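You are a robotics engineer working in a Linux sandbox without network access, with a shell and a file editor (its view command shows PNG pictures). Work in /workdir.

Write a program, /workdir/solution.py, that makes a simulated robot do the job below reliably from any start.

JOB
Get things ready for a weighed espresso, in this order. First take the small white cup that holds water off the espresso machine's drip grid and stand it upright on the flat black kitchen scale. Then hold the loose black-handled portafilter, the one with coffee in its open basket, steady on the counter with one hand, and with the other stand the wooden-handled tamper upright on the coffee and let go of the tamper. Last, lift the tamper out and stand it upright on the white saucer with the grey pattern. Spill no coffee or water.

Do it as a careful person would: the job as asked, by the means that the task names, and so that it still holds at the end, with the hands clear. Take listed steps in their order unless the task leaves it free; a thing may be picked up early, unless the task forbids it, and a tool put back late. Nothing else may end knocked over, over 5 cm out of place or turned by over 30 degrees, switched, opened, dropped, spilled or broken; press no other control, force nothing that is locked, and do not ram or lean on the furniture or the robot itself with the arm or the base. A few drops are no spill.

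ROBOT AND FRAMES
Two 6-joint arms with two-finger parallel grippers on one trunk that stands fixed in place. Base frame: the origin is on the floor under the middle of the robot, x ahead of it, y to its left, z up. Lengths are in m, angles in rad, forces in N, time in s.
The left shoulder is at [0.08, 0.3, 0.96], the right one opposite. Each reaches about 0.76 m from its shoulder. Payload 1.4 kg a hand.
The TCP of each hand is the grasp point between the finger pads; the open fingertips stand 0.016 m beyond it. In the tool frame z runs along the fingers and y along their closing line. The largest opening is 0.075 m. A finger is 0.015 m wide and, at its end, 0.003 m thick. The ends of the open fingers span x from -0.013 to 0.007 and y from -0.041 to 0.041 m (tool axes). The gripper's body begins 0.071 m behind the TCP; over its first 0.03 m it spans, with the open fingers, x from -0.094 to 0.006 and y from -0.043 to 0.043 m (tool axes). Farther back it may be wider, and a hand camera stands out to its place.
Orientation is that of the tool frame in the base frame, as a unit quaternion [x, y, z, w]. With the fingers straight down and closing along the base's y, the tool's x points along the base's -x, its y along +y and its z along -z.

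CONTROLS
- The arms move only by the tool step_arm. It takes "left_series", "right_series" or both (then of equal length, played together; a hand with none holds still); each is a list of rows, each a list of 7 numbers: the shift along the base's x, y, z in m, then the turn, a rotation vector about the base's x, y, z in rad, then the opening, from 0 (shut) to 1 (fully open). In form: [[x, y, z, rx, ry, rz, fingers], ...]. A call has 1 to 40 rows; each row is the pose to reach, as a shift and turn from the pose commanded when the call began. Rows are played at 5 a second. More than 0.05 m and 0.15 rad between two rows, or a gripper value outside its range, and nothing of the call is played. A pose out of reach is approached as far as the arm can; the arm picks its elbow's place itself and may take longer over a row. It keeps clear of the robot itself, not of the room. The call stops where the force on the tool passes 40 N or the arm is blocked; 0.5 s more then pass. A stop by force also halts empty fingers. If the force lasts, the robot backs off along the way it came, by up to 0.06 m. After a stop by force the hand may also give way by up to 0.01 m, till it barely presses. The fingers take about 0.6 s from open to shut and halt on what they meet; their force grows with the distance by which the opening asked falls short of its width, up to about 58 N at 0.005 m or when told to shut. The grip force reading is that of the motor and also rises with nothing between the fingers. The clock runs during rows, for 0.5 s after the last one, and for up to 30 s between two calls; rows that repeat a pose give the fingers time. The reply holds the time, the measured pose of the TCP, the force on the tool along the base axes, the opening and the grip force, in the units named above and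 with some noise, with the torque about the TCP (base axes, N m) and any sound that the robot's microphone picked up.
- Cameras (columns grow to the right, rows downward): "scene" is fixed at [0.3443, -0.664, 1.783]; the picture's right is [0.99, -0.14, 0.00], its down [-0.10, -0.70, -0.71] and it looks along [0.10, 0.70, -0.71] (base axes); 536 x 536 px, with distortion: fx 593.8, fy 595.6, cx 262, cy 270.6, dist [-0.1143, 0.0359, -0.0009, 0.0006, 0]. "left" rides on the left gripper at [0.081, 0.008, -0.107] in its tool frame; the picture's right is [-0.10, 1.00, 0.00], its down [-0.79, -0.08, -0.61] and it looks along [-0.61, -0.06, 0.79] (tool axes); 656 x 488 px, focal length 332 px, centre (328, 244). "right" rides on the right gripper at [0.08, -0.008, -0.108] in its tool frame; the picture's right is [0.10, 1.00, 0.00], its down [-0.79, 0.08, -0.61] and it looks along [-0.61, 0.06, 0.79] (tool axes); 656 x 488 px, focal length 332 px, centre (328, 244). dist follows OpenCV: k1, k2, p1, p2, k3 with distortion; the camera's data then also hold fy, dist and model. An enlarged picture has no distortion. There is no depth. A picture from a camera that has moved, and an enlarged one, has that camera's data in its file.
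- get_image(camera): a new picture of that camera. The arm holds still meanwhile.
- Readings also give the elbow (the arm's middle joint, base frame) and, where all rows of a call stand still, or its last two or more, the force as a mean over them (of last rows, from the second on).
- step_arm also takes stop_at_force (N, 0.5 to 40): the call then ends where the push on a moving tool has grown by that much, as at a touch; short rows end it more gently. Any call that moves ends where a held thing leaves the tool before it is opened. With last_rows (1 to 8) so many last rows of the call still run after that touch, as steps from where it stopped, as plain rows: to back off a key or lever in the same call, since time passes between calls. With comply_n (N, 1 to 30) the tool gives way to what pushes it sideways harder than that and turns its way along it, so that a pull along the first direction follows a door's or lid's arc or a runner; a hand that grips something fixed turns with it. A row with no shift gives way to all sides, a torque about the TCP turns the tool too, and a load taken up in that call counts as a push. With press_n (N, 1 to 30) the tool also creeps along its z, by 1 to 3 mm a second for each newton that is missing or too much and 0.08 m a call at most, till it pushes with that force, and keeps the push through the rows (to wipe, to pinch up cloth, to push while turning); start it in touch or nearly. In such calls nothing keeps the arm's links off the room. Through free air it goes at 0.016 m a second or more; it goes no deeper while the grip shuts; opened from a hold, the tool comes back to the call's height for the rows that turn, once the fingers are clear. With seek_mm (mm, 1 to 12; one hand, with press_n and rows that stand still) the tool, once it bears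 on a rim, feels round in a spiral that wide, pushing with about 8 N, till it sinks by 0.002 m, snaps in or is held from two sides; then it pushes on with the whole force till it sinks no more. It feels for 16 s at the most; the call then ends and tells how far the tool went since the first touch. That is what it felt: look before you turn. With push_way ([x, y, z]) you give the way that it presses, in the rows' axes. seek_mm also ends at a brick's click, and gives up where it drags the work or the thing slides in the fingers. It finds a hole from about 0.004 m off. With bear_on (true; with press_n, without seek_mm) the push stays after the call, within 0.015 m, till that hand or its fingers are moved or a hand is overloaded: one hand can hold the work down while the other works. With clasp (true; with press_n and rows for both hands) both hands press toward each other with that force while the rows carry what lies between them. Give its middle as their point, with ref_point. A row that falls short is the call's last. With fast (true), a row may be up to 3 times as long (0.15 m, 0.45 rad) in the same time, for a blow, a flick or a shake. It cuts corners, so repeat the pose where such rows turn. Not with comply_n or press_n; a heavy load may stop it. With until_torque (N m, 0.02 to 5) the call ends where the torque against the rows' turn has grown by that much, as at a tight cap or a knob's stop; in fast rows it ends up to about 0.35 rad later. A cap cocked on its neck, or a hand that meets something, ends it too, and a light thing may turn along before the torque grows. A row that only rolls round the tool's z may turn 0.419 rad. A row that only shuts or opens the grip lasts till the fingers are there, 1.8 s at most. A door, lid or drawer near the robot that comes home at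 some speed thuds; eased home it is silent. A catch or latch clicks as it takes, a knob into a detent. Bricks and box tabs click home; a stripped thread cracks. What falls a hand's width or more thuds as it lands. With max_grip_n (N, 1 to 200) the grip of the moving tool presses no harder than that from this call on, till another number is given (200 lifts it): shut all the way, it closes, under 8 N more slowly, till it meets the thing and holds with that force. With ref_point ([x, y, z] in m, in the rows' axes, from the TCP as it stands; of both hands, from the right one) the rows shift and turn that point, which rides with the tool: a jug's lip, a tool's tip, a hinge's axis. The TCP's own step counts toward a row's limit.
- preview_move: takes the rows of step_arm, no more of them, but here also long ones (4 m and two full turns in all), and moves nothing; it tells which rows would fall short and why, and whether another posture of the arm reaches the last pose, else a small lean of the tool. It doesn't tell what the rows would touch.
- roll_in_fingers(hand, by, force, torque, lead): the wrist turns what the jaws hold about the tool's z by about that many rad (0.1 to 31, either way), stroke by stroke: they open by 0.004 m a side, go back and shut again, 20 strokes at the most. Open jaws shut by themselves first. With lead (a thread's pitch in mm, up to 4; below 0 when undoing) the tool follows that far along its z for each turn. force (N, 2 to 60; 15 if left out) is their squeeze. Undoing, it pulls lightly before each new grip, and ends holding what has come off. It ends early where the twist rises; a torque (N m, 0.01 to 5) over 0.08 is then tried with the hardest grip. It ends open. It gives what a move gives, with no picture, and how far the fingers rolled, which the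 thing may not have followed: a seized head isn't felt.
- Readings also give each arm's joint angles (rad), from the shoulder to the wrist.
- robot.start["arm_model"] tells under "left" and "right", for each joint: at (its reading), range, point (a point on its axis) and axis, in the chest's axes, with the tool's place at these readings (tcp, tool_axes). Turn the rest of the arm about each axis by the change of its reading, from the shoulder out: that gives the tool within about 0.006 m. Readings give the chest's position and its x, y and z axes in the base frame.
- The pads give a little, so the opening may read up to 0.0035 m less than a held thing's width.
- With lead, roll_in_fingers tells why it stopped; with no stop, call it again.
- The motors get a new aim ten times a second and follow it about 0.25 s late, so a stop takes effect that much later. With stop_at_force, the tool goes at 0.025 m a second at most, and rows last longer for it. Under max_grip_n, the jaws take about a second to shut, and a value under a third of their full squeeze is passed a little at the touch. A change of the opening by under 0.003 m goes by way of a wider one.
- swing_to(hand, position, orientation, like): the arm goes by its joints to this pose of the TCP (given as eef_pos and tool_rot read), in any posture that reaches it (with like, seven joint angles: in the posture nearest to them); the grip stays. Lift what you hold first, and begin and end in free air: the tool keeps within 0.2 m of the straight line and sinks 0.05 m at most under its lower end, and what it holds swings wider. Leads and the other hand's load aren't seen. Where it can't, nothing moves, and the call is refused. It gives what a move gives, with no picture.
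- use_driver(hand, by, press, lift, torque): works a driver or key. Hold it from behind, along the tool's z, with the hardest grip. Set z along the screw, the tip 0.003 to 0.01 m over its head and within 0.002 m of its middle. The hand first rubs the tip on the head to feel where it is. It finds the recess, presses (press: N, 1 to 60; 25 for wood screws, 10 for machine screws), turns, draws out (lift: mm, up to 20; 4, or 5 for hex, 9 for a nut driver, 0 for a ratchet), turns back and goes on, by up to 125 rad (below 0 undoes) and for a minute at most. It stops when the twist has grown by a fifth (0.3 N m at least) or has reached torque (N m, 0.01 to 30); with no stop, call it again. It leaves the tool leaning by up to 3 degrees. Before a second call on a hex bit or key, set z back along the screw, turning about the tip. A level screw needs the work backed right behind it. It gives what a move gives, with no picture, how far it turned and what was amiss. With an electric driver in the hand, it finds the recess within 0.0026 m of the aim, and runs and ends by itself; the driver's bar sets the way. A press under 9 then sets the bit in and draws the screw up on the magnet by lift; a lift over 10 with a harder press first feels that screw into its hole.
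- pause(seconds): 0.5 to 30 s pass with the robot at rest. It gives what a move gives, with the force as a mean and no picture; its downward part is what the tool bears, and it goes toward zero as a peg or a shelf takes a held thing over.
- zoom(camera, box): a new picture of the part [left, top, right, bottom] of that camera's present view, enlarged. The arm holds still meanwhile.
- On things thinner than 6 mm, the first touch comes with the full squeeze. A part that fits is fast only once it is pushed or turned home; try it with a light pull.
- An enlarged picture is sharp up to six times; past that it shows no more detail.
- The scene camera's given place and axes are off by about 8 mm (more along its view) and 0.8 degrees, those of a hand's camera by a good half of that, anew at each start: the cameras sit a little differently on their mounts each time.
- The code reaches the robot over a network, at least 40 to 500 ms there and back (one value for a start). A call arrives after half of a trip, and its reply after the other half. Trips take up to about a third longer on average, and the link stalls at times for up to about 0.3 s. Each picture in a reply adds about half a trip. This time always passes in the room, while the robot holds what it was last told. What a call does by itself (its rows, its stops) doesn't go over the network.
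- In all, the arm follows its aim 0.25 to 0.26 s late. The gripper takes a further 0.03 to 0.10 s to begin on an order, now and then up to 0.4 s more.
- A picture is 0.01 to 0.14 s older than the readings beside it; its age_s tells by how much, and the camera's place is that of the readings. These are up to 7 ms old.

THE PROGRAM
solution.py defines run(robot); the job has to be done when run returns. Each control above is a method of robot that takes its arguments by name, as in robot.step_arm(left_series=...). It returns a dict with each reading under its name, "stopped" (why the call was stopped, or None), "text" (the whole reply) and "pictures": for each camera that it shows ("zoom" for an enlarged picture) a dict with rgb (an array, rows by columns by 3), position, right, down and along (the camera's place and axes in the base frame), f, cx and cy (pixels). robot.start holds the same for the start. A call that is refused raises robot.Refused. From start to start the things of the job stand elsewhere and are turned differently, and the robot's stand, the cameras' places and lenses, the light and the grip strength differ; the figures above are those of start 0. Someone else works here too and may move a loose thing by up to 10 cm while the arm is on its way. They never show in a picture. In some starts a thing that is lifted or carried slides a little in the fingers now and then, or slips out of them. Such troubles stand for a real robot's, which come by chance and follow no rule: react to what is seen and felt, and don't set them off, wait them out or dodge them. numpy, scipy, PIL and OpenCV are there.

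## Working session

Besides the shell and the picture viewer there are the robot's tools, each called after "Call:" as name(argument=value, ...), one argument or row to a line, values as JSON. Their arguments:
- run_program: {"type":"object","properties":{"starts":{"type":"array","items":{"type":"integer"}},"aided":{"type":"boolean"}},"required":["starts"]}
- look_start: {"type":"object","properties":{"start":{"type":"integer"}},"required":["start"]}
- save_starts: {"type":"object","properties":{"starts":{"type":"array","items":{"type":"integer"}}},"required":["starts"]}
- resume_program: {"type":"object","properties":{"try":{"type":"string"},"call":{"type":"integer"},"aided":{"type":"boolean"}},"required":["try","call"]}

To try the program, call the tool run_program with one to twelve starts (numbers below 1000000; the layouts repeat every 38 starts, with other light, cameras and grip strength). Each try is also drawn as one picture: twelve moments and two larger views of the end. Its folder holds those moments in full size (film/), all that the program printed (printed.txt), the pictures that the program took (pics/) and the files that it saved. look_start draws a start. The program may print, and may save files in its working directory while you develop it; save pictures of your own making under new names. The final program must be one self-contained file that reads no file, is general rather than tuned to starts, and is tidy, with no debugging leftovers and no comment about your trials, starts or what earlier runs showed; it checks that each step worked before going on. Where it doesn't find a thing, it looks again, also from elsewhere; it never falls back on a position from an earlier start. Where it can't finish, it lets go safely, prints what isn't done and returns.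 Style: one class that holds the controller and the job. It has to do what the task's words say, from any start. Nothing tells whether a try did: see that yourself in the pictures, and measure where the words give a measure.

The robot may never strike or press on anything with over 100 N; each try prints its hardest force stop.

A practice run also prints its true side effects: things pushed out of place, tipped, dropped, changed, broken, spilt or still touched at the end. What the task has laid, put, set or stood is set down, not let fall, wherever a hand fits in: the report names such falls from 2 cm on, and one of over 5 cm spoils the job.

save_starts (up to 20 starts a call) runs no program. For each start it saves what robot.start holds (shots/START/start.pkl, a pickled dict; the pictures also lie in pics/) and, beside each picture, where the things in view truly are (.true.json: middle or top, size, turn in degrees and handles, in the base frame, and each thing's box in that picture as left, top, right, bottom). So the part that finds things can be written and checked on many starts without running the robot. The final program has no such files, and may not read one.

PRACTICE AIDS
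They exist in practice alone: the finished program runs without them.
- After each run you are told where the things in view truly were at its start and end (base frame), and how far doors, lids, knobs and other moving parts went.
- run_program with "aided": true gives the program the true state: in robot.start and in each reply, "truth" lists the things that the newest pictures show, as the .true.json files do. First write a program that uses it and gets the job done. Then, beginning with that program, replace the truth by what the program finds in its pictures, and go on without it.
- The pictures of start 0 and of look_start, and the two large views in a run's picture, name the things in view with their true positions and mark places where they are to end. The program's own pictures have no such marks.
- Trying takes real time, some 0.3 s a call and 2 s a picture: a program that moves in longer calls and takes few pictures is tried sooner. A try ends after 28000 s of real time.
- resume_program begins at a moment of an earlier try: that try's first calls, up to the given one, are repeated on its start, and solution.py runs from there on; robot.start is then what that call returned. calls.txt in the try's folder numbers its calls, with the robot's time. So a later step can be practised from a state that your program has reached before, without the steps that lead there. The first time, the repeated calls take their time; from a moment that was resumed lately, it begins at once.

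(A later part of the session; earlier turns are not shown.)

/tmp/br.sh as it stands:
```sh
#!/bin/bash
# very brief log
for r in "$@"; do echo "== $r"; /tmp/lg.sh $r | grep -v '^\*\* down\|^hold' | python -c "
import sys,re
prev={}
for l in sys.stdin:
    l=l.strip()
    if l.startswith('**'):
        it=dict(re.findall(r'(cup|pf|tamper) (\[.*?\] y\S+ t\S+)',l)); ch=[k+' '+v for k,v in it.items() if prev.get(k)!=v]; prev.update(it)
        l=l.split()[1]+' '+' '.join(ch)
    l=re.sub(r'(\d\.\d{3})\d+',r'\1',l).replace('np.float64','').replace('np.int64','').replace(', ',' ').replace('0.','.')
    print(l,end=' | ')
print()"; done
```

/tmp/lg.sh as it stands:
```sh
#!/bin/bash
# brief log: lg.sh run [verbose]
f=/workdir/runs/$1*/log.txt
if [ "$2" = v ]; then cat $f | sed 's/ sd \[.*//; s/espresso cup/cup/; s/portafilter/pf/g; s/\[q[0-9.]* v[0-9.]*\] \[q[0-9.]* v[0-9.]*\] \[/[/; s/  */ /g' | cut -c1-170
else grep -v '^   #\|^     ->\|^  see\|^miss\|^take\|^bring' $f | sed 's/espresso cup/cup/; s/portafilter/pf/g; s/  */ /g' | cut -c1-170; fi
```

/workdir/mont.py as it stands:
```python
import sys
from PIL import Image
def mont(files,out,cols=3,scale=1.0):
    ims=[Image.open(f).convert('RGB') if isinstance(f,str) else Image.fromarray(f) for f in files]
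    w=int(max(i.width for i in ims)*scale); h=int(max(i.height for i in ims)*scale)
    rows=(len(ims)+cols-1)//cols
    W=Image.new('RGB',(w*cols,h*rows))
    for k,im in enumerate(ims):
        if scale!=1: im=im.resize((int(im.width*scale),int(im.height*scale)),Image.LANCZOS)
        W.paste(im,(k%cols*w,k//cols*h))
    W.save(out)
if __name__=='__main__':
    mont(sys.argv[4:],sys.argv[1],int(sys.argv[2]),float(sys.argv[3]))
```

Call:
run_program(
  starts=[193,196,198,199,200,201,203,204,205,211,212,213],
  aided=true,
)

```text
start 193: the program ran to its end; ended at 369 s after 150 calls; force stops 0; side effects: none; picture: runs/031_start193/film.png
truly, at the start (base frame, m): espresso cup middle [0.772, 0.337, 1.032], turned -98.0 degrees; kitchen scale pan top [0.478, 0.38, 0.923], turned -90.0 degrees; portafilter middle [0.41, 0.1, 0.938], turned -90.0 degrees; tamper middle [0.487, 0.246, 0.948], turned -94.0 degrees; left portafilter top [0.481, 0.1, 0.955], turned -90.0 degrees; saucer middle [0.469, -0.143, 0.913], turned 84.0 degrees; kitchen scale tare button middle [0.374, 0.325, 0.924], slid to -0.0 (shut 0.0, open 0.002); kitchen scale middle [0.46, 0.38, 0.914], turned -90.0 degrees; dosing cup middle [0.6, -0.48, 0.935], turned -90.0 degrees; paper cup middle [0.37, -0.82, 0.961], turned -90.0 degrees; dry rag middle [0.668, 0.231, 0.917], its own corners [[0.611, 0.29, 0.908], [0.607, 0.28, 0.914], [0.591, 0.269, 0.915], [0.612, 0.289, 0.924]], 29% lying open; steel milk jug middle [0.598, -0.33, 0.96], turned -95.0 degrees; grinder brush middle [0.585, -0.64, 0.914], turned -87.0 degrees; portafilter middle [0.714, 0.182, 1.123], turned -100.0 degrees
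truly, at the end (base frame, m): espresso cup middle [0.488, 0.372, 0.95], turned -53.0 degrees; kitchen scale pan top [0.478, 0.38, 0.923], turned -90.0 degrees; portafilter middle [0.41, 0.099, 0.938], turned -89.0 degrees; tamper middle [0.47, -0.146, 0.953], turned -127.0 degrees; left portafilter top [0.481, 0.1, 0.955], turned -89.0 degrees; saucer middle [0.469, -0.143, 0.913], turned 85.0 degrees; kitchen scale tare button middle [0.374, 0.325, 0.924], slid to -0.0 (shut 0.0, open 0.002); kitchen scale middle [0.46, 0.38, 0.914], turned -90.0 degrees; dosing cup middle [0.6, -0.48, 0.935], turned -90.0 degrees; steel milk jug middle [0.598, -0.33, 0.96], turned -95.0 degrees; grinder brush middle [0.585, -0.64, 0.914], turned -87.0 degrees; paper cup middle [0.37, -0.82, 0.961], turned -90.0 degrees
truly, parts that move: kitchen scale tare button slides from 0 (shut) to 2 (open) mm: -0 at the start, -0 to -0 on the way, -0 at the end; hot water spout turns from -24 (shut) to 24 (open) degrees: 0 at the start, 0 to 0 on the way, 0 at the end; right brew lever turns from -28 (shut) to 28 (open) degrees: -28 at the start, -28 to -28 on the way, -28 at the end; left group heater switch turns from 20 (shut) to -20 (open) degrees: -20 at the start, -20 to -20 on the way, -20 at the end; left brew lever turns from -28 (shut) to 28 (open) degrees: -28 at the start, -28 to -28 on the way, -28 at the end; steam wand turns from 0 (shut) to 30 (open) degrees: -0 at the start, -0 to -0 on the way, -0 at the end; boiler set key slides from 0 (shut) to 1 (open) mm: -0 at the start, -0 to -0 on the way, -0 at the end; boiler up key slides from 0 (shut) to 1 (open) mm: -0 at the start, -0 to -0 on the way, -0 at the end
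Trouble with standing the tamper on the coffee: the tamper is not where it was.

start 196: the program ran to its end; ended at 484 s after 192 calls; force stops 0; side effects: none; picture: runs/031_start196/film.png
truly, at the start (base frame, m): espresso cup middle [0.772, 0.137, 1.032], turned -98.0 degrees; kitchen scale pan top [0.478, 0.18, 0.923], turned -90.0 degrees; portafilter middle [0.489, -0.114, 0.938], turned 92.0 degrees; tamper middle [0.539, -0.013, 0.948], turned -14.0 degrees; left portafilter top [0.418, -0.116, 0.955], turned 92.0 degrees; saucer middle [0.508, -0.272, 0.913], turned -76.0 degrees; kitchen scale tare button middle [0.374, 0.125, 0.924], slid to -0.0 (shut 0.0, open 0.002); kitchen scale middle [0.46, 0.18, 0.914], turned -90.0 degrees; steel milk jug middle [0.598, -0.53, 0.96], turned -95.0 degrees; dosing cup middle [0.6, -0.68, 0.935], turned -90.0 degrees; top barista drawers barista drawer middle [0.55, 0.58, 0.779], slid to 0.0 (shut 0.0, open 0.475)
truly, at the end (base frame, m): espresso cup middle [0.486, 0.174, 0.95], turned -46.0 degrees; kitchen scale pan top [0.478, 0.18, 0.923], turned -90.0 degrees; portafilter middle [0.497, -0.121, 0.938], turned 93.0 degrees; tamper middle [0.508, -0.273, 0.953], turned -61.0 degrees; left portafilter top [0.426, -0.124, 0.955], turned 93.0 degrees; saucer middle [0.508, -0.272, 0.913], turned -76.0 degrees; kitchen scale middle [0.46, 0.18, 0.914], turned -90.0 degrees; kitchen scale tare button middle [0.374, 0.125, 0.924], slid to -0.0 (shut 0.0, open 0.002); steel milk jug middle [0.598, -0.53, 0.96], turned -95.0 degrees; tea towel middle [0.425, 0.761, 0.908], its own corners [[0.339, 0.649, 0.906], [0.346, 0.648, 0.908], [0.344, 0.657, 0.909], [0.342, 0.658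, 0.911]], 26% lying open
truly, parts that move: kitchen scale tare button slides from 0 (shut) to 2 (open) mm: -0 at the start, -0 to -0 on the way, -0 at the end; top barista drawers barista drawer slides from 0 (shut) to 475 (open) mm: 0 at the start, 0 to 0 on the way, 0 at the end; hot water spout turns from -24 (shut) to 24 (open) degrees: 0 at the start, 0 to 0 on the way, 0 at the end; left brew lever turns from -28 (shut) to 28 (open) degrees: -28 at the start, -28 to -28 on the way, -28 at the end; right brew lever turns from -28 (shut) to 28 (open) degrees: -28 at the start, -28 to -28 on the way, -28 at the end; main switch turns from -35 (shut) to 35 (open) degrees: 35 at the start, 35 to 35 on the way, 35 at the end; left temperature up key slides from 0 (shut) to 1 (open) mm: -0 at the start, -0 to -0 on the way, -0 at the end; left group heater switch turns from 20 (shut) to -20 (open) degrees: -20 at the start, -20 to -20 on the way, -20 at the end

start 198: the program ran to its end; ended at 571 s after 224 calls; force stops 0; side effects: none; picture: runs/031_start198/film.png
truly, at the start (base frame, m): espresso cup middle [0.772, 0.137, 1.032], turned -98.0 degrees; kitchen scale pan top [0.478, 0.18, 0.923], turned -90.0 degrees; portafilter middle [0.466, -0.155, 0.938], turned 110.0 degrees; tamper middle [0.469, -0.016, 0.948], turned 151.0 degrees; left portafilter top [0.399, -0.179, 0.955], turned 110.0 degrees; saucer middle [0.395, -0.347, 0.913], turned 10.0 degrees; kitchen scale tare button middle [0.374, 0.125, 0.924], slid to -0.0 (shut 0.0, open 0.002); kitchen scale middle [0.46, 0.18, 0.914], turned -90.0 degrees; steel milk jug middle [0.598, -0.53, 0.96], turned -95.0 degrees; dosing cup middle [0.6, -0.68, 0.935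], turned -90.0 degrees
truly, at the end (base frame, m): espresso cup middle [0.479, 0.169, 0.95], turned -78.0 degrees; kitchen scale pan top [0.478, 0.18, 0.923], turned -90.0 degrees; portafilter middle [0.467, -0.157, 0.938], turned 110.0 degrees; tamper middle [0.394, -0.348, 0.953], turned 86.0 degrees; left portafilter top [0.401, -0.181, 0.955], turned 110.0 degrees; saucer middle [0.395, -0.347, 0.913], turned 10.0 degrees; kitchen scale middle [0.46, 0.18, 0.914], turned -90.0 degrees; steel milk jug middle [0.598, -0.53, 0.96], turned -95.0 degrees; kitchen scale tare button middle [0.374, 0.125, 0.924], slid to -0.0 (shut 0.0, open 0.002)
truly, parts that move: kitchen scale tare button slides from 0 (shut) to 2 (open) mm: -0 at the start, -0 to -0 on the way, -0 at the end; hot water spout turns from -24 (shut) to 24 (open) degrees: 0 at the start, 0 to 0 on the way, 0 at the end; left brew lever turns from -28 (shut) to 28 (open) degrees: -28 at the start, -28 to -28 on the way, -28 at the end; right brew lever turns from -28 (shut) to 28 (open) degrees: -28 at the start, -28 to -28 on the way, -28 at the end; main switch turns from -35 (shut) to 35 (open) degrees: 35 at the start, 35 to 35 on the way, 35 at the end; boiler down key slides from 0 (shut) to 1 (open) mm: -0 at the start, -0 to -0 on the way, -0 at the end; boiler up key slides from 0 (shut) to 1 (open) mm: -0 at the start, -0 to -0 on the way, -0 at the end; boiler set key slides from 0 (shut) to 1 (open) mm: -0 at the start, -0 to -0 on the way, -0 at the end
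Trouble with standing the tamper on the coffee: the tamper is not where it was.

start 199: the program ran to its end; ended at 363 s after 145 calls; force stops 0; side effects: none; picture: runs/031_start199/film.png
truly, at the start (base frame, m): espresso cup middle [0.772, 0.337, 1.032], turned -98.0 degrees; kitchen scale pan top [0.478, 0.38, 0.923], turned -90.0 degrees; portafilter middle [0.41, 0.1, 0.938], turned -90.0 degrees; tamper middle [0.379, 0.192, 0.948], turned 174.0 degrees; left portafilter top [0.481, 0.1, 0.955], turned -90.0 degrees; saucer middle [0.532, -0.091, 0.913], turned 140.0 degrees; kitchen scale tare button middle [0.374, 0.325, 0.924], slid to -0.0 (shut 0.0, open 0.002); kitchen scale middle [0.46, 0.38, 0.914], turned -90.0 degrees; dosing cup middle [0.6, -0.48, 0.935], turned -90.0 degrees; dry rag middle [0.668, 0.231, 0.917], its own corners [[0.611, 0.29, 0.908], [0.607, 0.28, 0.914], [0.591, 0.269, 0.915], [0.612, 0.289, 0.924]], 29% lying open; steel milk jug middle [0.598, -0.33, 0.96], turned -95.0 degrees; grinder brush middle [0.585, -0.64, 0.914], turned -87.0 degrees; portafilter middle [0.714, 0.182, 1.123], turned -100.0 degrees
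truly, at the end (base frame, m): espresso cup middle [0.472, 0.371, 0.95], turned -140.0 degrees; kitchen scale pan top [0.478, 0.38, 0.923], turned -90.0 degrees; portafilter middle [0.41, 0.1, 0.938], turned -90.0 degrees; tamper middle [0.533, -0.098, 0.953], turned -89.0 degrees; left portafilter top [0.481, 0.1, 0.955], turned -90.0 degrees; saucer middle [0.533, -0.092, 0.913], turned 140.0 degrees; kitchen scale tare button middle [0.374, 0.325, 0.924], slid to -0.0 (shut 0.0, open 0.002); kitchen scale middle [0.46, 0.38, 0.914], turned -90.0 degrees; steel milk jug middle [0.598, -0.33, 0.96], turned -95.0 degrees; dosing cup middle [0.6, -0.48, 0.935], turned -90.0 degrees; grinder brush middle [0.585, -0.64, 0.914], turned -87.0 degrees; paper cup middle [0.37, -0.82, 0.961], turned -90.0 degrees
truly, parts that move: kitchen scale tare button slides from 0 (shut) to 2 (open) mm: -0 at the start, -0 to -0 on the way, -0 at the end; hot water spout turns from -24 (shut) to 24 (open) degrees: 0 at the start, 0 to 0 on the way, 0 at the end; left brew lever turns from -28 (shut) to 28 (open) degrees: -28 at the start, -28 to -28 on the way, -28 at the end; right brew lever turns from -28 (shut) to 28 (open) degrees: -28 at the start, -28 to -28 on the way, -28 at the end; main switch turns from -35 (shut) to 35 (open) degrees: 35 at the start, 35 to 35 on the way, 35 at the end; left temperature up key slides from 0 (shut) to 1 (open) mm: -0 at the start, -0 to -0 on the way, -0 at the end; left group heater switch turns from 20 (shut) to -20 (open) degrees: -20 at the start, -20 to -20 on the way, -20 at the end; left temperature down key slides from 0 (shut) to 1 (open) mm: -0 at the start, -0 to -0 on the way, -0 at the end
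Trouble with standing the cup on the scale: the left arm was stopped in row 12 (left hand): the held thing left the tool; the commanded pose is now the measured one.

start 200: the program ran to its end; ended at 456 s after 136 calls; force stops 0; side effects: none; picture: runs/031_start200/film.png
truly, at the start (base frame, m): espresso cup middle [0.772, 0.237, 1.032], turned -98.0 degrees; kitchen scale pan top [0.478, 0.28, 0.923], turned -90.0 degrees; portafilter middle [0.444, -0.001, 0.938], turned -98.0 degrees; tamper middle [0.406, 0.141, 0.948], turned -79.0 degrees; left portafilter top [0.514, -0.011, 0.955], turned -98.0 degrees; saucer middle [0.531, -0.151, 0.913], turned -163.0 degrees; kitchen scale tare button middle [0.374, 0.225, 0.924], slid to -0.0 (shut 0.0, open 0.002); kitchen scale middle [0.46, 0.28, 0.914], turned -90.0 degrees; steel milk jug middle [0.598, -0.43, 0.96], turned -95.0 degrees; dry rag middle [0.668, 0.131, 0.917], its own corners [[0.611, 0.19, 0.908], [0.607, 0.18, 0.914], [0.591, 0.169, 0.915], [0.612, 0.189, 0.924]], 29% lying open
truly, at the end (base frame, m): espresso cup middle [0.492, 0.283, 0.95], turned 7.0 degrees; kitchen scale pan top [0.478, 0.28, 0.923], turned -90.0 degrees; portafilter middle [0.444, -0.011, 0.938], turned -91.0 degrees; tamper middle [0.406, 0.141, 0.948], turned -79.0 degrees; left portafilter top [0.514, -0.012, 0.955], turned -91.0 degrees; saucer middle [0.531, -0.151, 0.913], turned -163.0 degrees; kitchen scale tare button middle [0.374, 0.225, 0.924], slid to -0.0 (shut 0.0, open 0.002); kitchen scale middle [0.46, 0.28, 0.914], turned -90.0 degrees; steel milk jug middle [0.598, -0.43, 0.96], turned -95.0 degrees; dosing cup middle [0.6, -0.58, 0.935], turned -90.0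 degrees
truly, parts that move: kitchen scale tare button slides from 0 (shut) to 2 (open) mm: -0 at the start, -0 to -0 on the way, -0 at the end; hot water spout turns from -24 (shut) to 24 (open) degrees: 0 at the start, 0 to 0 on the way, 0 at the end; left brew lever turns from -28 (shut) to 28 (open) degrees: -28 at the start, -28 to -28 on the way, -28 at the end; right brew lever turns from -28 (shut) to 28 (open) degrees: -28 at the start, -28 to -28 on the way, -28 at the end; left temperature up key slides from 0 (shut) to 1 (open) mm: -0 at the start, -0 to -0 on the way, -0 at the end; left group heater switch turns from 20 (shut) to -20 (open) degrees: -20 at the start, -20 to -20 on the way, -20 at the end; left temperature down key slides from 0 (shut) to 1 (open) mm: -0 at the start, -0 to -0 on the way, -0 at the end; right group heater switch turns from 20 (shut) to -20 (open) degrees: -20 at the start, -20 to -20 on the way, -20 at the end
Trouble with standing the tamper on the coffee: the portafilter is not where it was.
Trouble with standing the tamper on the coffee: the left hand missed the portafilter.
Trouble with standing the tamper on the coffee: the left hand missed the portafilter.
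Trouble with standing the tamper on the coffee: the left hand missed the portafilter.
Not done: standing the tamper on the coffee.
Not done: standing the tamper on the saucer.
Not done: putting the portafilter back.

start 201: the program ran to its end; ended at 403 s after 148 calls; force stops 0; side effects: none; picture: runs/031_start201/film.png
truly, at the start (base frame, m): espresso cup middle [0.772, 0.137, 1.032], turned -98.0 degrees; kitchen scale pan top [0.478, 0.18, 0.923], turned -90.0 degrees; portafilter middle [0.41, -0.1, 0.938], turned -90.0 degrees; tamper middle [0.425, 0.025, 0.948], turned -132.0 degrees; left portafilter top [0.481, -0.1, 0.955], turned -90.0 degrees; saucer middle [0.557, -0.284, 0.913], turned 31.0 degrees; kitchen scale tare button middle [0.374, 0.125, 0.924], slid to -0.0 (shut 0.0, open 0.002); kitchen scale middle [0.46, 0.18, 0.914], turned -90.0 degrees; steel milk jug middle [0.598, -0.53, 0.96], turned -95.0 degrees; dosing cup middle [0.6, -0.68, 0.935], turned -90.0 degrees; top barista drawers barista drawer middle [0.55, 0.58, 0.779], slid to 0.0 (shut 0.0, open 0.475)
truly, at the end (base frame, m): espresso cup middle [0.485, 0.17, 0.95], turned -65.0 degrees; kitchen scale pan top [0.478, 0.18, 0.923], turned -90.0 degrees; portafilter middle [0.41, -0.1, 0.938], turned -90.0 degrees; tamper middle [0.558, -0.286, 0.953], turned 163.0 degrees; left portafilter top [0.481, -0.1, 0.955], turned -90.0 degrees; saucer middle [0.557, -0.284, 0.913], turned 31.0 degrees; kitchen scale middle [0.46, 0.18, 0.914], turned -90.0 degrees; kitchen scale tare button middle [0.374, 0.125, 0.924], slid to -0.0 (shut 0.0, open 0.002); steel milk jug middle [0.598, -0.53, 0.96], turned -95.0 degrees; tea towel middle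 [0.425, 0.761, 0.908], its own corners [[0.339, 0.649, 0.906], [0.346, 0.648, 0.908], [0.344, 0.657, 0.909], [0.342, 0.658, 0.911]], 26% lying open
truly, parts that move: kitchen scale tare button slides from 0 (shut) to 2 (open) mm: -0 at the start, -0 to -0 on the way, -0 at the end; top barista drawers barista drawer slides from 0 (shut) to 475 (open) mm: 0 at the start, 0 to 0 on the way, 0 at the end; hot water spout turns from -24 (shut) to 24 (open) degrees: 0 at the start, 0 to 0 on the way, 0 at the end; left brew lever turns from -28 (shut) to 28 (open) degrees: -28 at the start, -28 to -28 on the way, -28 at the end; right brew lever turns from -28 (shut) to 28 (open) degrees: -28 at the start, -28 to -28 on the way, -28 at the end; main switch turns from -35 (shut) to 35 (open) degrees: 35 at the start, 35 to 35 on the way, 35 at the end; boiler down key slides from 0 (shut) to 1 (open) mm: -0 at the start, -0 to -0 on the way, -0 at the end; left temperature up key slides from 0 (shut) to 1 (open) mm: -0 at the start, -0 to -0 on the way, -0 at the end

start 203: the program ran to its end; ended at 343 s after 126 calls; force stops 0; side effects: none; picture: runs/031_start203/film.png
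truly, at the start (base frame, m): espresso cup middle [0.772, 0.337, 1.032], turned -98.0 degrees; kitchen scale pan top [0.478, 0.38, 0.923], turned -90.0 degrees; portafilter middle [0.41, 0.1, 0.938], turned -90.0 degrees; tamper middle [0.381, 0.243, 0.948], turned 70.0 degrees; left portafilter top [0.481, 0.1, 0.955], turned -90.0 degrees; saucer middle [0.528, -0.08, 0.913], turned 145.0 degrees; kitchen scale tare button middle [0.374, 0.325, 0.924], slid to -0.0 (shut 0.0, open 0.002); kitchen scale middle [0.46, 0.38, 0.914], turned -90.0 degrees; dosing cup middle [0.6, -0.48, 0.935], turned -90.0 degrees; dry rag middle [0.668, 0.231, 0.917], its own corners [[0.611, 0.29, 0.908], [0.607, 0.28, 0.914], [0.591, 0.269, 0.915], [0.612, 0.289, 0.924]], 29% lying open; grinder brush middle [0.585, -0.64, 0.914], turned -87.0 degrees; steel milk jug middle [0.598, -0.33, 0.96], turned -95.0 degrees; portafilter middle [0.714, 0.182, 1.123], turned -100.0 degrees
truly, at the end (base frame, m): espresso cup middle [0.493, 0.374, 0.95], turned -25.0 degrees; kitchen scale pan top [0.478, 0.38, 0.923], turned -90.0 degrees; portafilter middle [0.41, 0.101, 0.938], turned -90.0 degrees; tamper middle [0.529, -0.084, 0.953], turned 57.0 degrees; left portafilter top [0.481, 0.101, 0.955], turned -90.0 degrees; saucer middle [0.528, -0.08, 0.913], turned 145.0 degrees; kitchen scale tare button middle [0.374, 0.325, 0.924], slid to -0.0 (shut 0.0, open 0.002); kitchen scale middle [0.46, 0.38, 0.914], turned -90.0 degrees; dosing cup middle [0.6, -0.48, 0.935], turned -90.0 degrees; steel milk jug middle [0.598, -0.33, 0.96], turned -95.0 degrees; grinder brush middle [0.585, -0.64, 0.914], turned -87.0 degrees; paper cup middle [0.37, -0.82, 0.961], turned -90.0 degrees
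truly, parts that move: kitchen scale tare button slides from 0 (shut) to 2 (open) mm: -0 at the start, -0 to -0 on the way, -0 at the end; hot water spout turns from -24 (shut) to 24 (open) degrees: 0 at the start, 0 to 0 on the way, 0 at the end; right brew lever turns from -28 (shut) to 28 (open) degrees: -28 at the start, -28 to -28 on the way, -28 at the end; left brew lever turns from -28 (shut) to 28 (open) degrees: -28 at the start, -28 to -28 on the way, -28 at the end; steam wand turns from 0 (shut) to 30 (open) degrees: -0 at the start, -0 to -0 on the way, -0 at the end; left temperature up key slides from 0 (shut) to 1 (open) mm: -0 at the start, -0 to -0 on the way, -0 at the end; left group heater switch turns from 20 (shut) to -20 (open) degrees: -20 at the start, -20 to -20 on the way, -20 at the end; left temperature down key slides from 0 (shut) to 1 (open) mm: -0 at the start, -0 to -0 on the way, -0 at the end

start 204: the program ran to its end; ended at 429 s after 164 calls; force stops 0; side effects: none; picture: runs/031_start204/film.png
truly, at the start (base frame, m): espresso cup middle [0.772, 0.237, 1.032], turned -98.0 degrees; kitchen scale pan top [0.478, 0.28, 0.923], turned -90.0 degrees; portafilter middle [0.565, -0.021, 0.938], turned 93.0 degrees; tamper middle [0.353, 0.107, 0.948], turned -54.0 degrees; left portafilter top [0.494, -0.024, 0.955], turned 93.0 degrees; saucer middle [0.534, -0.227, 0.913], turned -36.0 degrees; kitchen scale tare button middle [0.374, 0.225, 0.924], slid to -0.0 (shut 0.0, open 0.002); kitchen scale middle [0.46, 0.28, 0.914], turned -90.0 degrees; steel milk jug middle [0.598, -0.43, 0.96], turned -95.0 degrees; dosing cup middle [0.6, -0.58, 0.935], turned -90.0 degrees; dry rag middle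 [0.668, 0.131, 0.917], its own corners [[0.611, 0.19, 0.908], [0.607, 0.18, 0.914], [0.591, 0.169, 0.915], [0.612, 0.189, 0.924]], 29% lying open
truly, at the end (base frame, m): espresso cup middle [0.492, 0.276, 0.95], turned -20.0 degrees; portafilter middle [0.563, -0.023, 0.938], turned 97.0 degrees; tamper middle [0.533, -0.225, 0.953], turned -86.0 degrees; left portafilter top [0.493, -0.032, 0.955], turned 97.0 degrees; saucer middle [0.534, -0.227, 0.913], turned -36.0 degrees; kitchen scale middle [0.46, 0.28, 0.914], turned -90.0 degrees; steel milk jug middle [0.598, -0.43, 0.96], turned -95.0 degrees; dosing cup middle [0.6, -0.58, 0.935], turned -90.0 degrees
truly, parts that move: kitchen scale tare button slides from 0 (shut) to 2 (open) mm: -0 at the start, -0 to -0 on the way, -0 at the end; hot water spout turns from -24 (shut) to 24 (open) degrees: 0 at the start, 0 to 0 on the way, 0 at the end; right brew lever turns from -28 (shut) to 28 (open) degrees: -28 at the start, -28 to -28 on the way, -28 at the end; left brew lever turns from -28 (shut) to 28 (open) degrees: -28 at the start, -28 to -28 on the way, -28 at the end; steam wand turns from 0 (shut) to 30 (open) degrees: -0 at the start, -0 to -0 on the way, -0 at the end; right group heater switch turns from 20 (shut) to -20 (open) degrees: -20 at the start, -20 to -20 on the way, -20 at the end; left temperature up key slides from 0 (shut) to 1 (open) mm: -0 at the start, -0 to -0 on the way, -0 at the end; left group heater switch turns from 20 (shut) to -20 (open) degrees: -20 at the start, -20 to -20 on the way, -20 at the end

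start 205: the program ran to its end; ended at 589 s after 219 calls; force stops 0; side effects: none; picture: runs/031_start205/film.png
truly, at the start (base frame, m): espresso cup middle [0.772, 0.237, 1.032], turned -98.0 degrees; kitchen scale pan top [0.478, 0.28, 0.923], turned -90.0 degrees; portafilter middle [0.519, -0.043, 0.938], turned 97.0 degrees; tamper middle [0.34, 0.121, 0.948], turned 47.0 degrees; left portafilter top [0.449, -0.052, 0.955], turned 97.0 degrees; saucer middle [0.386, -0.199, 0.913], turned 40.0 degrees; kitchen scale tare button middle [0.374, 0.225, 0.924], slid to -0.0 (shut 0.0, open 0.002); kitchen scale middle [0.46, 0.28, 0.914], turned -90.0 degrees; steel milk jug middle [0.598, -0.43, 0.96], turned -95.0 degrees; dry rag middle [0.668, 0.131, 0.917], its own corners [[0.611, 0.19, 0.908], [0.607, 0.18, 0.914], [0.591, 0.169, 0.915], [0.612, 0.189, 0.924]], 29% lying open
truly, at the end (base frame, m): espresso cup middle [0.477, 0.266, 0.95], turned -83.0 degrees; kitchen scale pan top [0.478, 0.28, 0.923], turned -90.0 degrees; portafilter middle [0.517, -0.048, 0.938], turned 96.0 degrees; tamper middle [0.383, -0.199, 0.953], turned 22.0 degrees; left portafilter top [0.447, -0.054, 0.955], turned 96.0 degrees; saucer middle [0.386, -0.199, 0.913], turned 40.0 degrees; kitchen scale tare button middle [0.374, 0.225, 0.924], slid to -0.0 (shut 0.0, open 0.002); kitchen scale middle [0.46, 0.28, 0.914], turned -90.0 degrees; steel milk jug middle [0.598, -0.43, 0.96], turned -95.0 degrees; dosing cup middle [0.6, -0.58, 0.935], turned -90.0 degrees
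truly, parts that move: kitchen scale tare button slides from 0 (shut) to 2 (open) mm: -0 at the start, -0 to -0 on the way, -0 at the end; hot water spout turns from -24 (shut) to 24 (open) degrees: 0 at the start, 0 to 0 on the way, 0 at the end; left brew lever turns from -28 (shut) to 28 (open) degrees: -28 at the start, -28 to -28 on the way, -28 at the end; right brew lever turns from -28 (shut) to 28 (open) degrees: -28 at the start, -28 to -28 on the way, -28 at the end; left temperature up key slides from 0 (shut) to 1 (open) mm: -0 at the start, -0 to -0 on the way, -0 at the end; left group heater switch turns from 20 (shut) to -20 (open) degrees: -20 at the start, -20 to -20 on the way, -20 at the end; left temperature down key slides from 0 (shut) to 1 (open) mm: -0 at the start, -0 to -0 on the way, -0 at the end; pressure needle turns from -135 (shut) to 135 (open) degrees: -17 at the start, -17 to -17 on the way, -17 at the end
Trouble with standing the tamper on the coffee: the tamper is not where it was.
Trouble with standing the tamper on the coffee: the left arm was stopped in row 11 (left hand): the held thing left the tool; the commanded pose is now the measured one.

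start 211: the program ran to its end; ended at 932 s after 374 calls; force stops 0; side effects: tamper tipped; spilled 10 ml or g; spilled 4 ml, which were soaked up; tamper was dropped, not set down; something was spilt; picture: runs/031_start211/film.png
truly, at the start (base frame, m): espresso cup middle [0.772, 0.137, 1.032], turned -98.0 degrees; kitchen scale pan top [0.478, 0.18, 0.923], turned -90.0 degrees; portafilter middle [0.489, -0.148, 0.938], turned -58.0 degrees; tamper middle [0.437, -0.003, 0.948], turned 118.0 degrees; left portafilter top [0.548, -0.111, 0.955], turned -58.0 degrees; saucer middle [0.521, -0.356, 0.913], turned -98.0 degrees; kitchen scale tare button middle [0.374, 0.125, 0.924], slid to -0.0 (shut 0.0, open 0.002); kitchen scale middle [0.46, 0.18, 0.914], turned -90.0 degrees; steel milk jug middle [0.598, -0.53, 0.96], turned -95.0 degrees; dosing cup middle [0.6, -0.68, 0.935], turned -90.0 degrees; top barista drawers barista drawer middle [0.55, 0.58, 0.779], slid to 0.0 (shut 0.0, open 0.475)
truly, at the end (base frame, m): espresso cup middle [0.481, 0.17, 0.95], turned -77.0 degrees; kitchen scale pan top [0.478, 0.18, 0.923], turned -90.0 degrees; portafilter middle [0.476, -0.153, 0.938], turned -30.0 degrees; tamper middle [0.437, 0.005, 0.93], turned -129.0 degrees; left portafilter top [0.511, -0.092, 0.955], turned -30.0 degrees; saucer middle [0.521, -0.356, 0.913], turned -98.0 degrees; kitchen scale middle [0.46, 0.18, 0.914], turned -90.0 degrees; kitchen scale tare button middle [0.374, 0.125, 0.924], slid to -0.0 (shut 0.0, open 0.002); steel milk jug middle [0.598, -0.53, 0.96], turned -95.0 degrees; tea towel middle [0.425, 0.761, 0.908], its own corners [[0.339, 0.649, 0.906], [0.346, 0.648, 0.908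], [0.344, 0.657, 0.909], [0.342, 0.658, 0.911]], 26% lying open
truly, parts that move: kitchen scale tare button slides from 0 (shut) to 2 (open) mm: -0 at the start, -0 to -0 on the way, -0 at the end; top barista drawers barista drawer slides from 0 (shut) to 475 (open) mm: 0 at the start, 0 to 0 on the way, 0 at the end; hot water spout turns from -24 (shut) to 24 (open) degrees: 0 at the start, 0 to 0 on the way, 0 at the end; left brew lever turns from -28 (shut) to 28 (open) degrees: -28 at the start, -28 to -28 on the way, -28 at the end; right brew lever turns from -28 (shut) to 28 (open) degrees: -28 at the start, -28 to -28 on the way, -28 at the end; main switch turns from -35 (shut) to 35 (open) degrees: 35 at the start, 35 to 35 on the way, 35 at the end; left temperature up key slides from 0 (shut) to 1 (open) mm: -0 at the start, -0 to -0 on the way, -0 at the end; left group heater switch turns from 20 (shut) to -20 (open) degrees: -20 at the start, -20 to -20 on the way, -20 at the end
Trouble with standing the cup on the scale: the left arm was stopped in row 16 (left hand): the held thing left the tool; the commanded pose is now the measured one.
Trouble with standing the tamper on the coffee: the tamper is not where it was.
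Trouble with standing the tamper on the coffee: the left arm was stopped in row 13 (left hand): the held thing left the tool; the commanded pose is now the measured one.
Trouble with standing the tamper on the coffee: the tamper does not go into the basket.
Trouble with standing the tamper on the saucer: the left arm was stopped in row 11 (left hand): the held thing left the tool; the commanded pose is now the measured one.
Trouble with standing the tamper on the saucer: the tamper is not to be found.
Trouble with standing the tamper on the saucer: the tamper is not to be found.
Trouble with standing the tamper on the saucer: the tamper is not to be found.
Not done: standing the tamper on the saucer.
Not done: putting the portafilter back.

start 212: the program ran to its end; ended at 556 s after 195 calls; force stops 0; side effects: none; picture: runs/031_start212/film.png
truly, at the start (base frame, m): espresso cup middle [0.772, 0.137, 1.032], turned -98.0 degrees; kitchen scale pan top [0.478, 0.18, 0.923], turned -90.0 degrees; portafilter middle [0.515, -0.112, 0.938], turned 85.0 degrees; tamper middle [0.44, 0.05, 0.948], turned 95.0 degrees; left portafilter top [0.444, -0.105, 0.955], turned 85.0 degrees; saucer middle [0.448, -0.388, 0.913], turned 123.0 degrees; kitchen scale tare button middle [0.374, 0.125, 0.924], slid to -0.0 (shut 0.0, open 0.002); kitchen scale middle [0.46, 0.18, 0.914], turned -90.0 degrees; steel milk jug middle [0.598, -0.53, 0.96], turned -95.0 degrees; dosing cup middle [0.6, -0.68, 0.935], turned -90.0 degrees
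truly, at the end (base frame, m): espresso cup middle [0.476, 0.172, 0.95], turned -154.0 degrees; portafilter middle [0.516, -0.113, 0.938], turned 84.0 degrees; tamper middle [0.446, -0.388, 0.953], turned 26.0 degrees; left portafilter top [0.446, -0.106, 0.955], turned 84.0 degrees; saucer middle [0.448, -0.388, 0.913], turned 124.0 degrees; kitchen scale middle [0.46, 0.18, 0.914], turned -90.0 degrees; kitchen scale tare button middle [0.374, 0.125, 0.924], slid to -0.0 (shut 0.0, open 0.002); steel milk jug middle [0.598, -0.53, 0.96], turned -95.0 degrees
truly, parts that move: kitchen scale tare button slides from 0 (shut) to 2 (open) mm: -0 at the start, -0 to -0 on the way, -0 at the end; hot water spout turns from -24 (shut) to 24 (open) degrees: 0 at the start, 0 to 0 on the way, 0 at the end; left brew lever turns from -28 (shut) to 28 (open) degrees: -28 at the start, -28 to -28 on the way, -28 at the end; right brew lever turns from -28 (shut) to 28 (open) degrees: -28 at the start, -28 to -28 on the way, -28 at the end; main switch turns from -35 (shut) to 35 (open) degrees: 35 at the start, 35 to 35 on the way, 35 at the end; boiler down key slides from 0 (shut) to 1 (open) mm: -0 at the start, -0 to -0 on the way, -0 at the end; boiler up key slides from 0 (shut) to 1 (open) mm: -0 at the start, -0 to -0 on the way, -0 at the end; boiler set key slides from 0 (shut) to 1 (open) mm: -0 at the start, -0 to -0 on the way, -0 at the end

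start 213: the program ran to its end; ended at 502 s after 187 calls; force stops 0; side effects: none; picture: runs/031_start213/film.png
truly, at the start (base frame, m): espresso cup middle [0.772, 0.337, 1.032], turned -98.0 degrees; kitchen scale pan top [0.478, 0.38, 0.923], turned -90.0 degrees; portafilter middle [0.563, 0.013, 0.938], turned 94.0 degrees; tamper middle [0.488, 0.177, 0.948], turned 88.0 degrees; left portafilter top [0.492, 0.008, 0.955], turned 94.0 degrees; saucer middle [0.438, -0.178, 0.913], turned 18.0 degrees; kitchen scale tare button middle [0.374, 0.325, 0.924], slid to -0.0 (shut 0.0, open 0.002); kitchen scale middle [0.46, 0.38, 0.914], turned -90.0 degrees; dosing cup middle [0.6, -0.48, 0.935], turned -90.0 degrees; dry rag middle [0.668, 0.231, 0.917], its own corners [[0.611, 0.29, 0.908], [0.607, 0.28, 0.914], [0.591, 0.269, 0.915], [0.612, 0.289, 0.924]], 29% lying open; steel milk jug middle [0.598, -0.33, 0.96], turned -95.0 degrees; portafilter middle [0.714, 0.182, 1.123], turned -100.0 degrees
truly, at the end (base frame, m): espresso cup middle [0.49, 0.377, 0.95], turned -20.0 degrees; kitchen scale pan top [0.478, 0.38, 0.923], turned -90.0 degrees; portafilter middle [0.565, 0.017, 0.938], turned 96.0 degrees; tamper middle [0.437, -0.177, 0.953], turned 34.0 degrees; left portafilter top [0.495, 0.009, 0.955], turned 96.0 degrees; saucer middle [0.438, -0.178, 0.913], turned 18.0 degrees; kitchen scale tare button middle [0.374, 0.325, 0.924], slid to -0.0 (shut 0.0, open 0.002); kitchen scale middle [0.46, 0.38, 0.914], turned -90.0 degrees; steel milk jug middle [0.598, -0.33, 0.96], turned -95.0 degrees; dosing cup middle [0.6, -0.48, 0.935], turned -90.0 degrees; grinder brush middle [0.585, -0.64, 0.914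], turned -87.0 degrees; paper cup middle [0.37, -0.82, 0.961], turned -90.0 degrees
truly, parts that move: kitchen scale tare button slides from 0 (shut) to 2 (open) mm: -0 at the start, -0 to -0 on the way, -0 at the end; hot water spout turns from -24 (shut) to 24 (open) degrees: 0 at the start, 0 to 0 on the way, 0 at the end; right brew lever turns from -28 (shut) to 28 (open) degrees: -28 at the start, -28 to -28 on the way, -28 at the end; left brew lever turns from -28 (shut) to 28 (open) degrees: -28 at the start, -28 to -28 on the way, -28 at the end; steam wand turns from 0 (shut) to 30 (open) degrees: -0 at the start, -0 to -0 on the way, -0 at the end; boiler set key slides from 0 (shut) to 1 (open) mm: -0 at the start, -0 to -0 on the way, -0 at the end; boiler up key slides from 0 (shut) to 1 (open) mm: -0 at the start, -0 to -0 on the way, -0 at the end; boiler down key slides from 0 (shut) to 1 (open) mm: -0 at the start, -0 to -0 on the way, -0 at the end
```

```bash
cd /workdir/runs; /tmp/br.sh 031_start200 031_start211; grep -i 'spil\|drop\|fall\|fell' 031_start211/*.txt | cut -c1-200 | head; ls 031_start211 | tr '\n' ' '
```

```text
== 031_start200
find machine scene ('1.07 q.81 v.98' array([.782 .054  .905])) | find machine left None | find machine right None | find scale scene ('1.30 q.98 v.90' array([.471 .271 .902 ])) | find saucer scene ('1.39 q1.00 v1.00' array([ .539 -.162 .909])) | find tamper scene None | find tamper left ('1.36 q1.00 v.45' array([.389  .155 .880])) | find tamper right None | find pf scene ('1.03 q.77 v1.00' array([ .523 -.02  .971])) | find pf left None | find pf right ('1.13 q.85 v1.00' array([ .528 -.021 .972])) | find cup scene ('1.11 q.80 v.71' array([.778  .249 1.006])) | find cup left ('.99 q.70 v1.00' array([.762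 .248 1.010])) | find cup right ('1.05 q.77 v.87' array([.785 .237 1.007 ])) | find tamper scene ('1.20 q.86 v1.00' array([.406 .141 .903])) | plan cup left [.387 .05 .905 ] .016 pitch 7 | taken cup [.78 .236 1.032] y-71 t0 pf [.444 -.001 .938] y-98 t2 tamper [.406 .141 .948] y-79 t0 | lifted cup [.769 .237 1.044] y-71 t0 | stood cup [.397 .042 .932] y-73 t0 pf [.444 -.011 .938] y-91 t2 | plan cup left None .017 pitch 75 | taken cup [.396 .041 .932] y-72 t0 | lifted cup [.391 .057 .947] y-72 t1 | stood cup [.492 .283 .95] y7 t0 | plan tamper right None .007 pitch 40 | TROUBLE the pf is not where it was | MOVED cup [ .004 .004 -.005 -.086 -.002 .339 ] | turn () right 107 [.45 . .972] 65 shift .006 hold .009 1 | turn () left 40 [ .45 -.04 .972] 65 shift .011 hold .011 2 | turn () left 41 [ .415 -.04 .972] 65 shift .010 hold .013 3 | taken  | TROUBLE the left hand missed the pf | stood  | turn () left 40 [ .45 -.04 .973] 65 shift .011 hold .012 1 | turn () left 41 [ .415 -.04 .973] 65 shift .010 hold .013 2 | taken  | TROUBLE the left hand missed the pf | stood  | MOVED cup [.002 .003 .000 .044 .001 .434] | turn () left 40 [ .45 -.04 .972] 65 shift .011 hold .012 1 | turn () left 41 [ .415 -.04 .972] 65 shift .010 hold .013 2 | taken  | TROUBLE the left hand missed the pf | stood  | real 1390 s calls 136 | 
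== 031_start211
find machine scene ('.75 q.81 v1.00' array([ .777 -.029 .889])) | find machine left None | find machine right None | find scale scene ('1.19 q.86 v1.00' array([.464 .198 .894])) | find saucer scene ('1.39 q1.00 v1.00' array([ .525 -.344 .900])) | find tamper scene ('1.25 q.88 v1.00' array([.439 .000 .905])) | find pf scene ('1.26 q.87 v.99' array([ .551 -.100 .963 ])) | find cup scene ('1.06 q.77 v.83' array([.772 .148 1.007])) | find cup left None | find cup right ('1.05 q.77 v.93' array([.769 .147 1.009])) | plan cup left [.388 .35 .905 ] .017 pitch 7 | taken cup [.777 .137 1.032] y-78 t0 pf [.489 -.148 .938] y-58 t2 tamper [.437 -.003 .948] y118 t0 | lifted cup [.76 .139 1.045] y-78 t1 | TROUBLE the left arm was stopped in row 16 (left hand): the held thing left the tool; the commanded pose is now the measured one | stood cup [.667 .164 .932] y-73 t0 | plan cup left None .008 pitch 47 | taken cup [.671 .164 .932] y-60 t0 | lifted cup [.658 .162 .943] y-60 t1 | stood cup [.481 .17 .95] y-77 t0 | turn () right 142 [ .52 -.08 .971] -119 shift .024 hold .023 1 | taken pf [.488 -.147 .938] y-59 t2 | MOVED pf [ .004 .002 -.007 .013 .093 .004 ] | lifted pf [.485 -.148 .944] y-58 t8 | MOVED pf [ .003 .005 -.004 -.136 -.033 -.023] | MOVED pf [-.003 -.008 .014 .126 -.080 -. ] | stood pf [.479 -.155 .938] y-29 t2 | plan tamper left None .024 pitch 35 | taken pf [.479 -.154 .938] y-29 t2 | TROUBLE the tamper is not where it was | stood tamper [.374 -.072 .948] y111 t0 | MOVED tamper [-.061 -.066 -.006 -.043 -.022 -.070] | plan tamper left None .024 pitch 35 | taken pf [.478 -.154 .938] y-30 t2 | taken  | TROUBLE the left arm was stopped in row 13 (left hand): the held thing left the tool; the commanded pose is now the measured one | stood tamper [.374 -.071 .948]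 y116 t0 | MOVED cup [-.001 .005 -.007 -.077 .043 .363] | plan tamper left None .024 pitch 35 | taken pf [.476 -.154 .938] y-30 t2 | taken tamper [.374 -.071 .948] y115 t0 | lifted tamper [.374 -.072 .978] y115 t0 | in tamper [.512 -.091 1.016] y125 t2 | REL [ 3.042 -.359 -1.953] [ 1.942 .613 -.987] | in pf [.476 -.153 .938] y-30 t2 tamper [.51 -.09 1.016] y125 t1 | REL [ 3.121 -1.727 -2.693] [ 1.145 -.399 -1.997] | in tamper [.51 -.09 1.017] y125 t1 | REL [ 3.183 -2.110 -2.623] [ 1.843 -.012 -1.999] | in tamper [.51 -.09 1.015] y125 t2 | REL [ 1.955 -.717 -1.948] [ .817 .229 -1.985] | TROUBLE the tamper does not go into the basket | stood tamper [.454 -.004 .948] y146 t0 | stood  | plan tamper left None .024 pitch 35 | taken  | taken  | lifted tamper [.453 -.003 .975] y146 t1 | in tamper [.511 -.091 1.012] y145 t1 | REL [ 1.627 -1.310 -8.959] [ 1.816 -.851 -7.983] | stood tamper [.512 -.089 1.008] y146 t2 | REL [ 2.142 -.440 -7.520] [ 1.494 1.308 -7.963] | plan tamper left [ .389 -.1 .905] .024 pitch 37 | taken tamper [.512 -.09 1.008] y146 t2 | TROUBLE the left arm was stopped in row 11 (left hand): the held thing left the tool; the commanded pose is now the measured one | stood tamper [.437 .005 .93] y-129 t96 | stood  | TROUBLE the tamper is not to be found | TROUBLE the tamper is not to be found | TROUBLE the tamper is not to be found | real 2678 s calls 374 | 
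calls.txt ck.pkl film film.png fits log.txt moves.pkl pics printed.txt rec.pkl solution.py 
```

```bash
cd /workdir/runs; /tmp/lg.sh 031_start200 v | grep -A1 'see.* pf\|^TROUBLE\|^miss\|^take' | grep -v '^--\|^ #.*n[0-9]* d.*0.0$' | awk '/^miss|^take|^TROUBLE| pf |^ ->/' | awk 'BEGIN{p=1} /^take cup/{p=0} /^take pf/{p=1} p' | sed 's/ cam b.*//; s/0\././g; s/np.int64//g' | cut -c1-110 | head -72
```

```text
 see 20 (#3) scene pf [q.75 v1.00] [ .5234 -.02 .9711]
 see 21 (#3) scene pf [q.33 v.71] [.6226 .0176 .9828]
 see 22 (#3) scene pf [q.52 v.80] [.3847 .1623 .9824]
find pf scene ('1.03 q.77 v1.00', array([ .5234, -.02 , .9711]))
 see 23 (#4) left pf [q.47 v.64] [.6323 .4922 .957 ]
 see 24 (#4) left pf [q.44 v.82] [.5829 .0655 .9621]
 see 25 (#4) left pf [q.45 v.72] [.6043 .0408 .95 ]
find pf left None
 see 26 (#5) right pf [q.82 v.99] [ .5279 -.0218 .9726]
 see 27 (#5) right pf [q.85 v1.00] [ .5281 -.0215 .9725]
find pf right ('1.13 q.85 v1.00', array([ .5281, -.0215, .9725]))
 see 28 (#3) scene pf [q.73 v.99] d [-6.3 -1.5 1.6] r [-.9 .3 -3. ]
 see 29 (#3) scene pf [q.75 v1.00] d [-5.6 .1 -.2] r [.6 .1 2.2]
 -> [ .5306 -.0244 .9736] err [ 16.6 -13.4 .6] tilt [1.9 1.7]
 see 30 (#4) left pf [q.74 v.64] d [-29.8 25.8 -41.6] r [ 4.5 7.6 -.4]
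 see 31 (#4) left pf [q.74 v.64] d [-29.8 25.8 -41.6] r [4.8 7.5 1.1]
 -> [ .5199 -.0148 .974 ] err [ 5.9 -3.8 1. ] tilt [2.8 2.1]
take pf left ((0),) .0070
 see 77 (#77) left pf [q.59 v.69] d [-7.6 4.1 6.1] r [-1.5 .5 .3]
 see 78 (#77) left pf [q.58 v.69] d [-8.5 5.4 7.7] r [.1 .1 4.5]
 see 79 (#78) scene pf [q.71 v1.00] d [ 1.3 -.4 -.7] r [-.1 1.1 1.1]
 see 80 (#78) scene pf [q.67 v1.00] d [-.2 -3.6 2.9] r [-1. 1. 3.1]
 -> [ .5157 -.0134 .9727] err [ 1.7 -1.4 -.3] tilt [3. 2.3]
take pf left ((0),) .0069
 see 81 (#80) left pf [q.55 v.56] d [-6. 3. 1.3] r [-1.4 -1.3 -3. ]
 see 82 (#80) left pf [q.61 v.59] d [-6. 2.9 1. ] r [-.6 -1.9 -2.2]
TROUBLE the pf is not where it was
 see 88 (#83) scene pf [q.68 v1.00] d [ 1.2 1.3 -1.7] r [-.4 -.4 -2.1]
 see 89 (#83) scene pf [q.69 v1.00] d [ .9 .9 -1. ] r [ .3 -1.3 -5.1]
 -> [ .516 -.0134 .9727] err [ 2. -1.4 -.3] tilt [3. 2.4]
 see 90 (#84) left pf [q.54 v1.00] d [-3.2 4.9 1.3] r [1.2 1.5 3.6]
 see 91 (#84) left pf [q.55 v1.00] d [-3.6 5.4 1.7] r [ 1.3 1.2 -1.5]
 see 92 (#85) right pf [q.78 v1.00] d [ .8 -1. -.6] r [-1.9 .4 -1.1]
 -> [ .5158 -.0134 .9728] err [ 1.8 -1.4 -.2] tilt [3. 2.6]
take pf left ((0),) .0040
 see 97 (#88) left pf [q.52 v.79] d [-5.3 2.2 5.4] r [-2. -2.5 -1.7]
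 see 98 (#88) left pf [q.47 v.79] d [-5.3 2.5 5.6] r [-3. -2. .]
 -> [ .5163 -.0132 .9733] err [ 2.3 -1.2 .3] tilt [2.6 2.4]
take pf left ((0),) .0040
 see 99 (#90) left pf [q.68 v.83] d [.4 2.1 .2] r [-.7 -1.3 1.1]
 see 100 (#90) left pf [q.67 v.84] d [.3 2. .2] r [-.3 -1.4 3.8]
 -> [ .5162 -.0132 .9733] err [ 2.2 -1.2 .3] tilt [2.5 2.3]
miss [-1.076 -.4344 59.0881]
 see 101 (#92) left pf [q.76 v.82] d [ .5 -.2 .4] r [ .4 -.8 6.3]
 see 102 (#92) left pf [q.76 v.82] d [ .9 -. .1] r [ .3 -.9 6.4]
 -> [ .5159 -.0133 .9731] err [ 1.9 -1.3 .1] tilt [2.3 2.2]
miss [ .7431 1.1999 28.2992]
 see 103 (#96) left pf [q.76 v.81] d [-.1 -1.5 -.8] r [-.7 -.7 -3. ]
 see 104 (#96) left pf [q.70 v.81] d [-. -1.5 -.8] r [-.4 -.6 -.2]
 -> [ .5163 -.0132 .9731] err [ 2.3 -1.2 .1] tilt [2.3 2.3]
miss [.7072 1.4065 .2133]
TROUBLE the left hand missed the pf
 see 109 (#102) scene pf [q.72 v1.00] d [ .4 -.5 .1] r [-1.2 -.2 -7. ]
 see 110 (#102) scene pf [q.69 v1.00] d [ 1.1 1.1 -1.7] r [-.6 -.3 -7.4]
 -> [ .5164 -.0134 .9732] err [ 2.4 -1.4 .2] tilt [1.9 2.7]
 see 111 (#103) left pf [q.60 v.65] d [-4. 3.3 -5.1] r [3.2 1.7 2.2]
 see 112 (#103) left pf [q.58 v.65] d [-9.5 7.9 -2.3] r [ 2.8 2.9 -1.6]
 see 113 (#104) right pf [q.87 v.71] d [-1.5 -.8 -.9] r [-.6 .8 1.3]
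 -> [ .5164 -.0136 .9729] err [ 2.4 -1.6 -.1] tilt [2. 3.]
take pf left ((0),) .0040
 see 118 (#107) left pf [q.71 v.78] d [-4.2 . 3.5] r [ .7 -1.4 -5.1]
 see 119 (#107) left pf [q.69 v.78] d [-3.9 . 3.1] r [ .8 -1.6 -5.1]
 -> [ .5164 -.0134 .9733] err [ 2.4 -1.4 .3] tilt [1.8 2.7]
take pf left ((0),) .0040
 see 120 (#109) left pf [q.75 v.82] d [1. 2.1 . ] r [ .7 -.4 -2. ]
 see 121 (#109) left pf [q.74 v.83] d [ .8 1.9 -. ] r [ 1.5 -1.1 -4.3]
 -> [ .5166 -.0133 .9733] err [ 2.6 -1.3 .3] tilt [1.9 2.5]
miss [-1.176 2.6767 61.5423]
 see 122 (#111) left pf [q.75 v.82] d [-.3 -1.6 .2] r [ .6 -.4 -1.4]
 see 123 (#111) left pf [q.72 v.83] d [ .4 -1.2 -.4] r [-.6 -.2 5.1]
 -> [ .5167 -.0133 .9733] err [ 2.7 -1.3 .3] tilt [1.9 2.5]
miss [ .1485 1.2102 29.436 ]
```

```bash
cd /workdir/runs/031_start200; python /workdir/mont.py /tmp/mm.png 3 0.75 fits/020_* fits/027_* fits/077_* fits/102_* fits/104_* fits/113_*; grep -B3 'TROUBLE the left hand missed' log.txt | grep '#' | cut -c1-150
```

```text
   #97 t316.7 l n2 d [0. 0. 0.] p [0.5505, 0.0356, 0.9357] F [-0.2, -0.1, -0.6] w 0.0 38.5 {'max_grip_n': 200}  
   #116 t382.5 l n2 d [0. 0. 0.] p [0.5562, 0.0274, 0.9353] F [-6.6, 2.6, -1.0] w 0.0 38.6 {'max_grip_n': 200}  
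   #133 t445.1 l n2 d [0. 0. 0.] p [0.5564, 0.0267, 0.9361] F [-1.7, 1.8, -0.2] w 0.0 38.9 {'max_grip_n': 200}  
```

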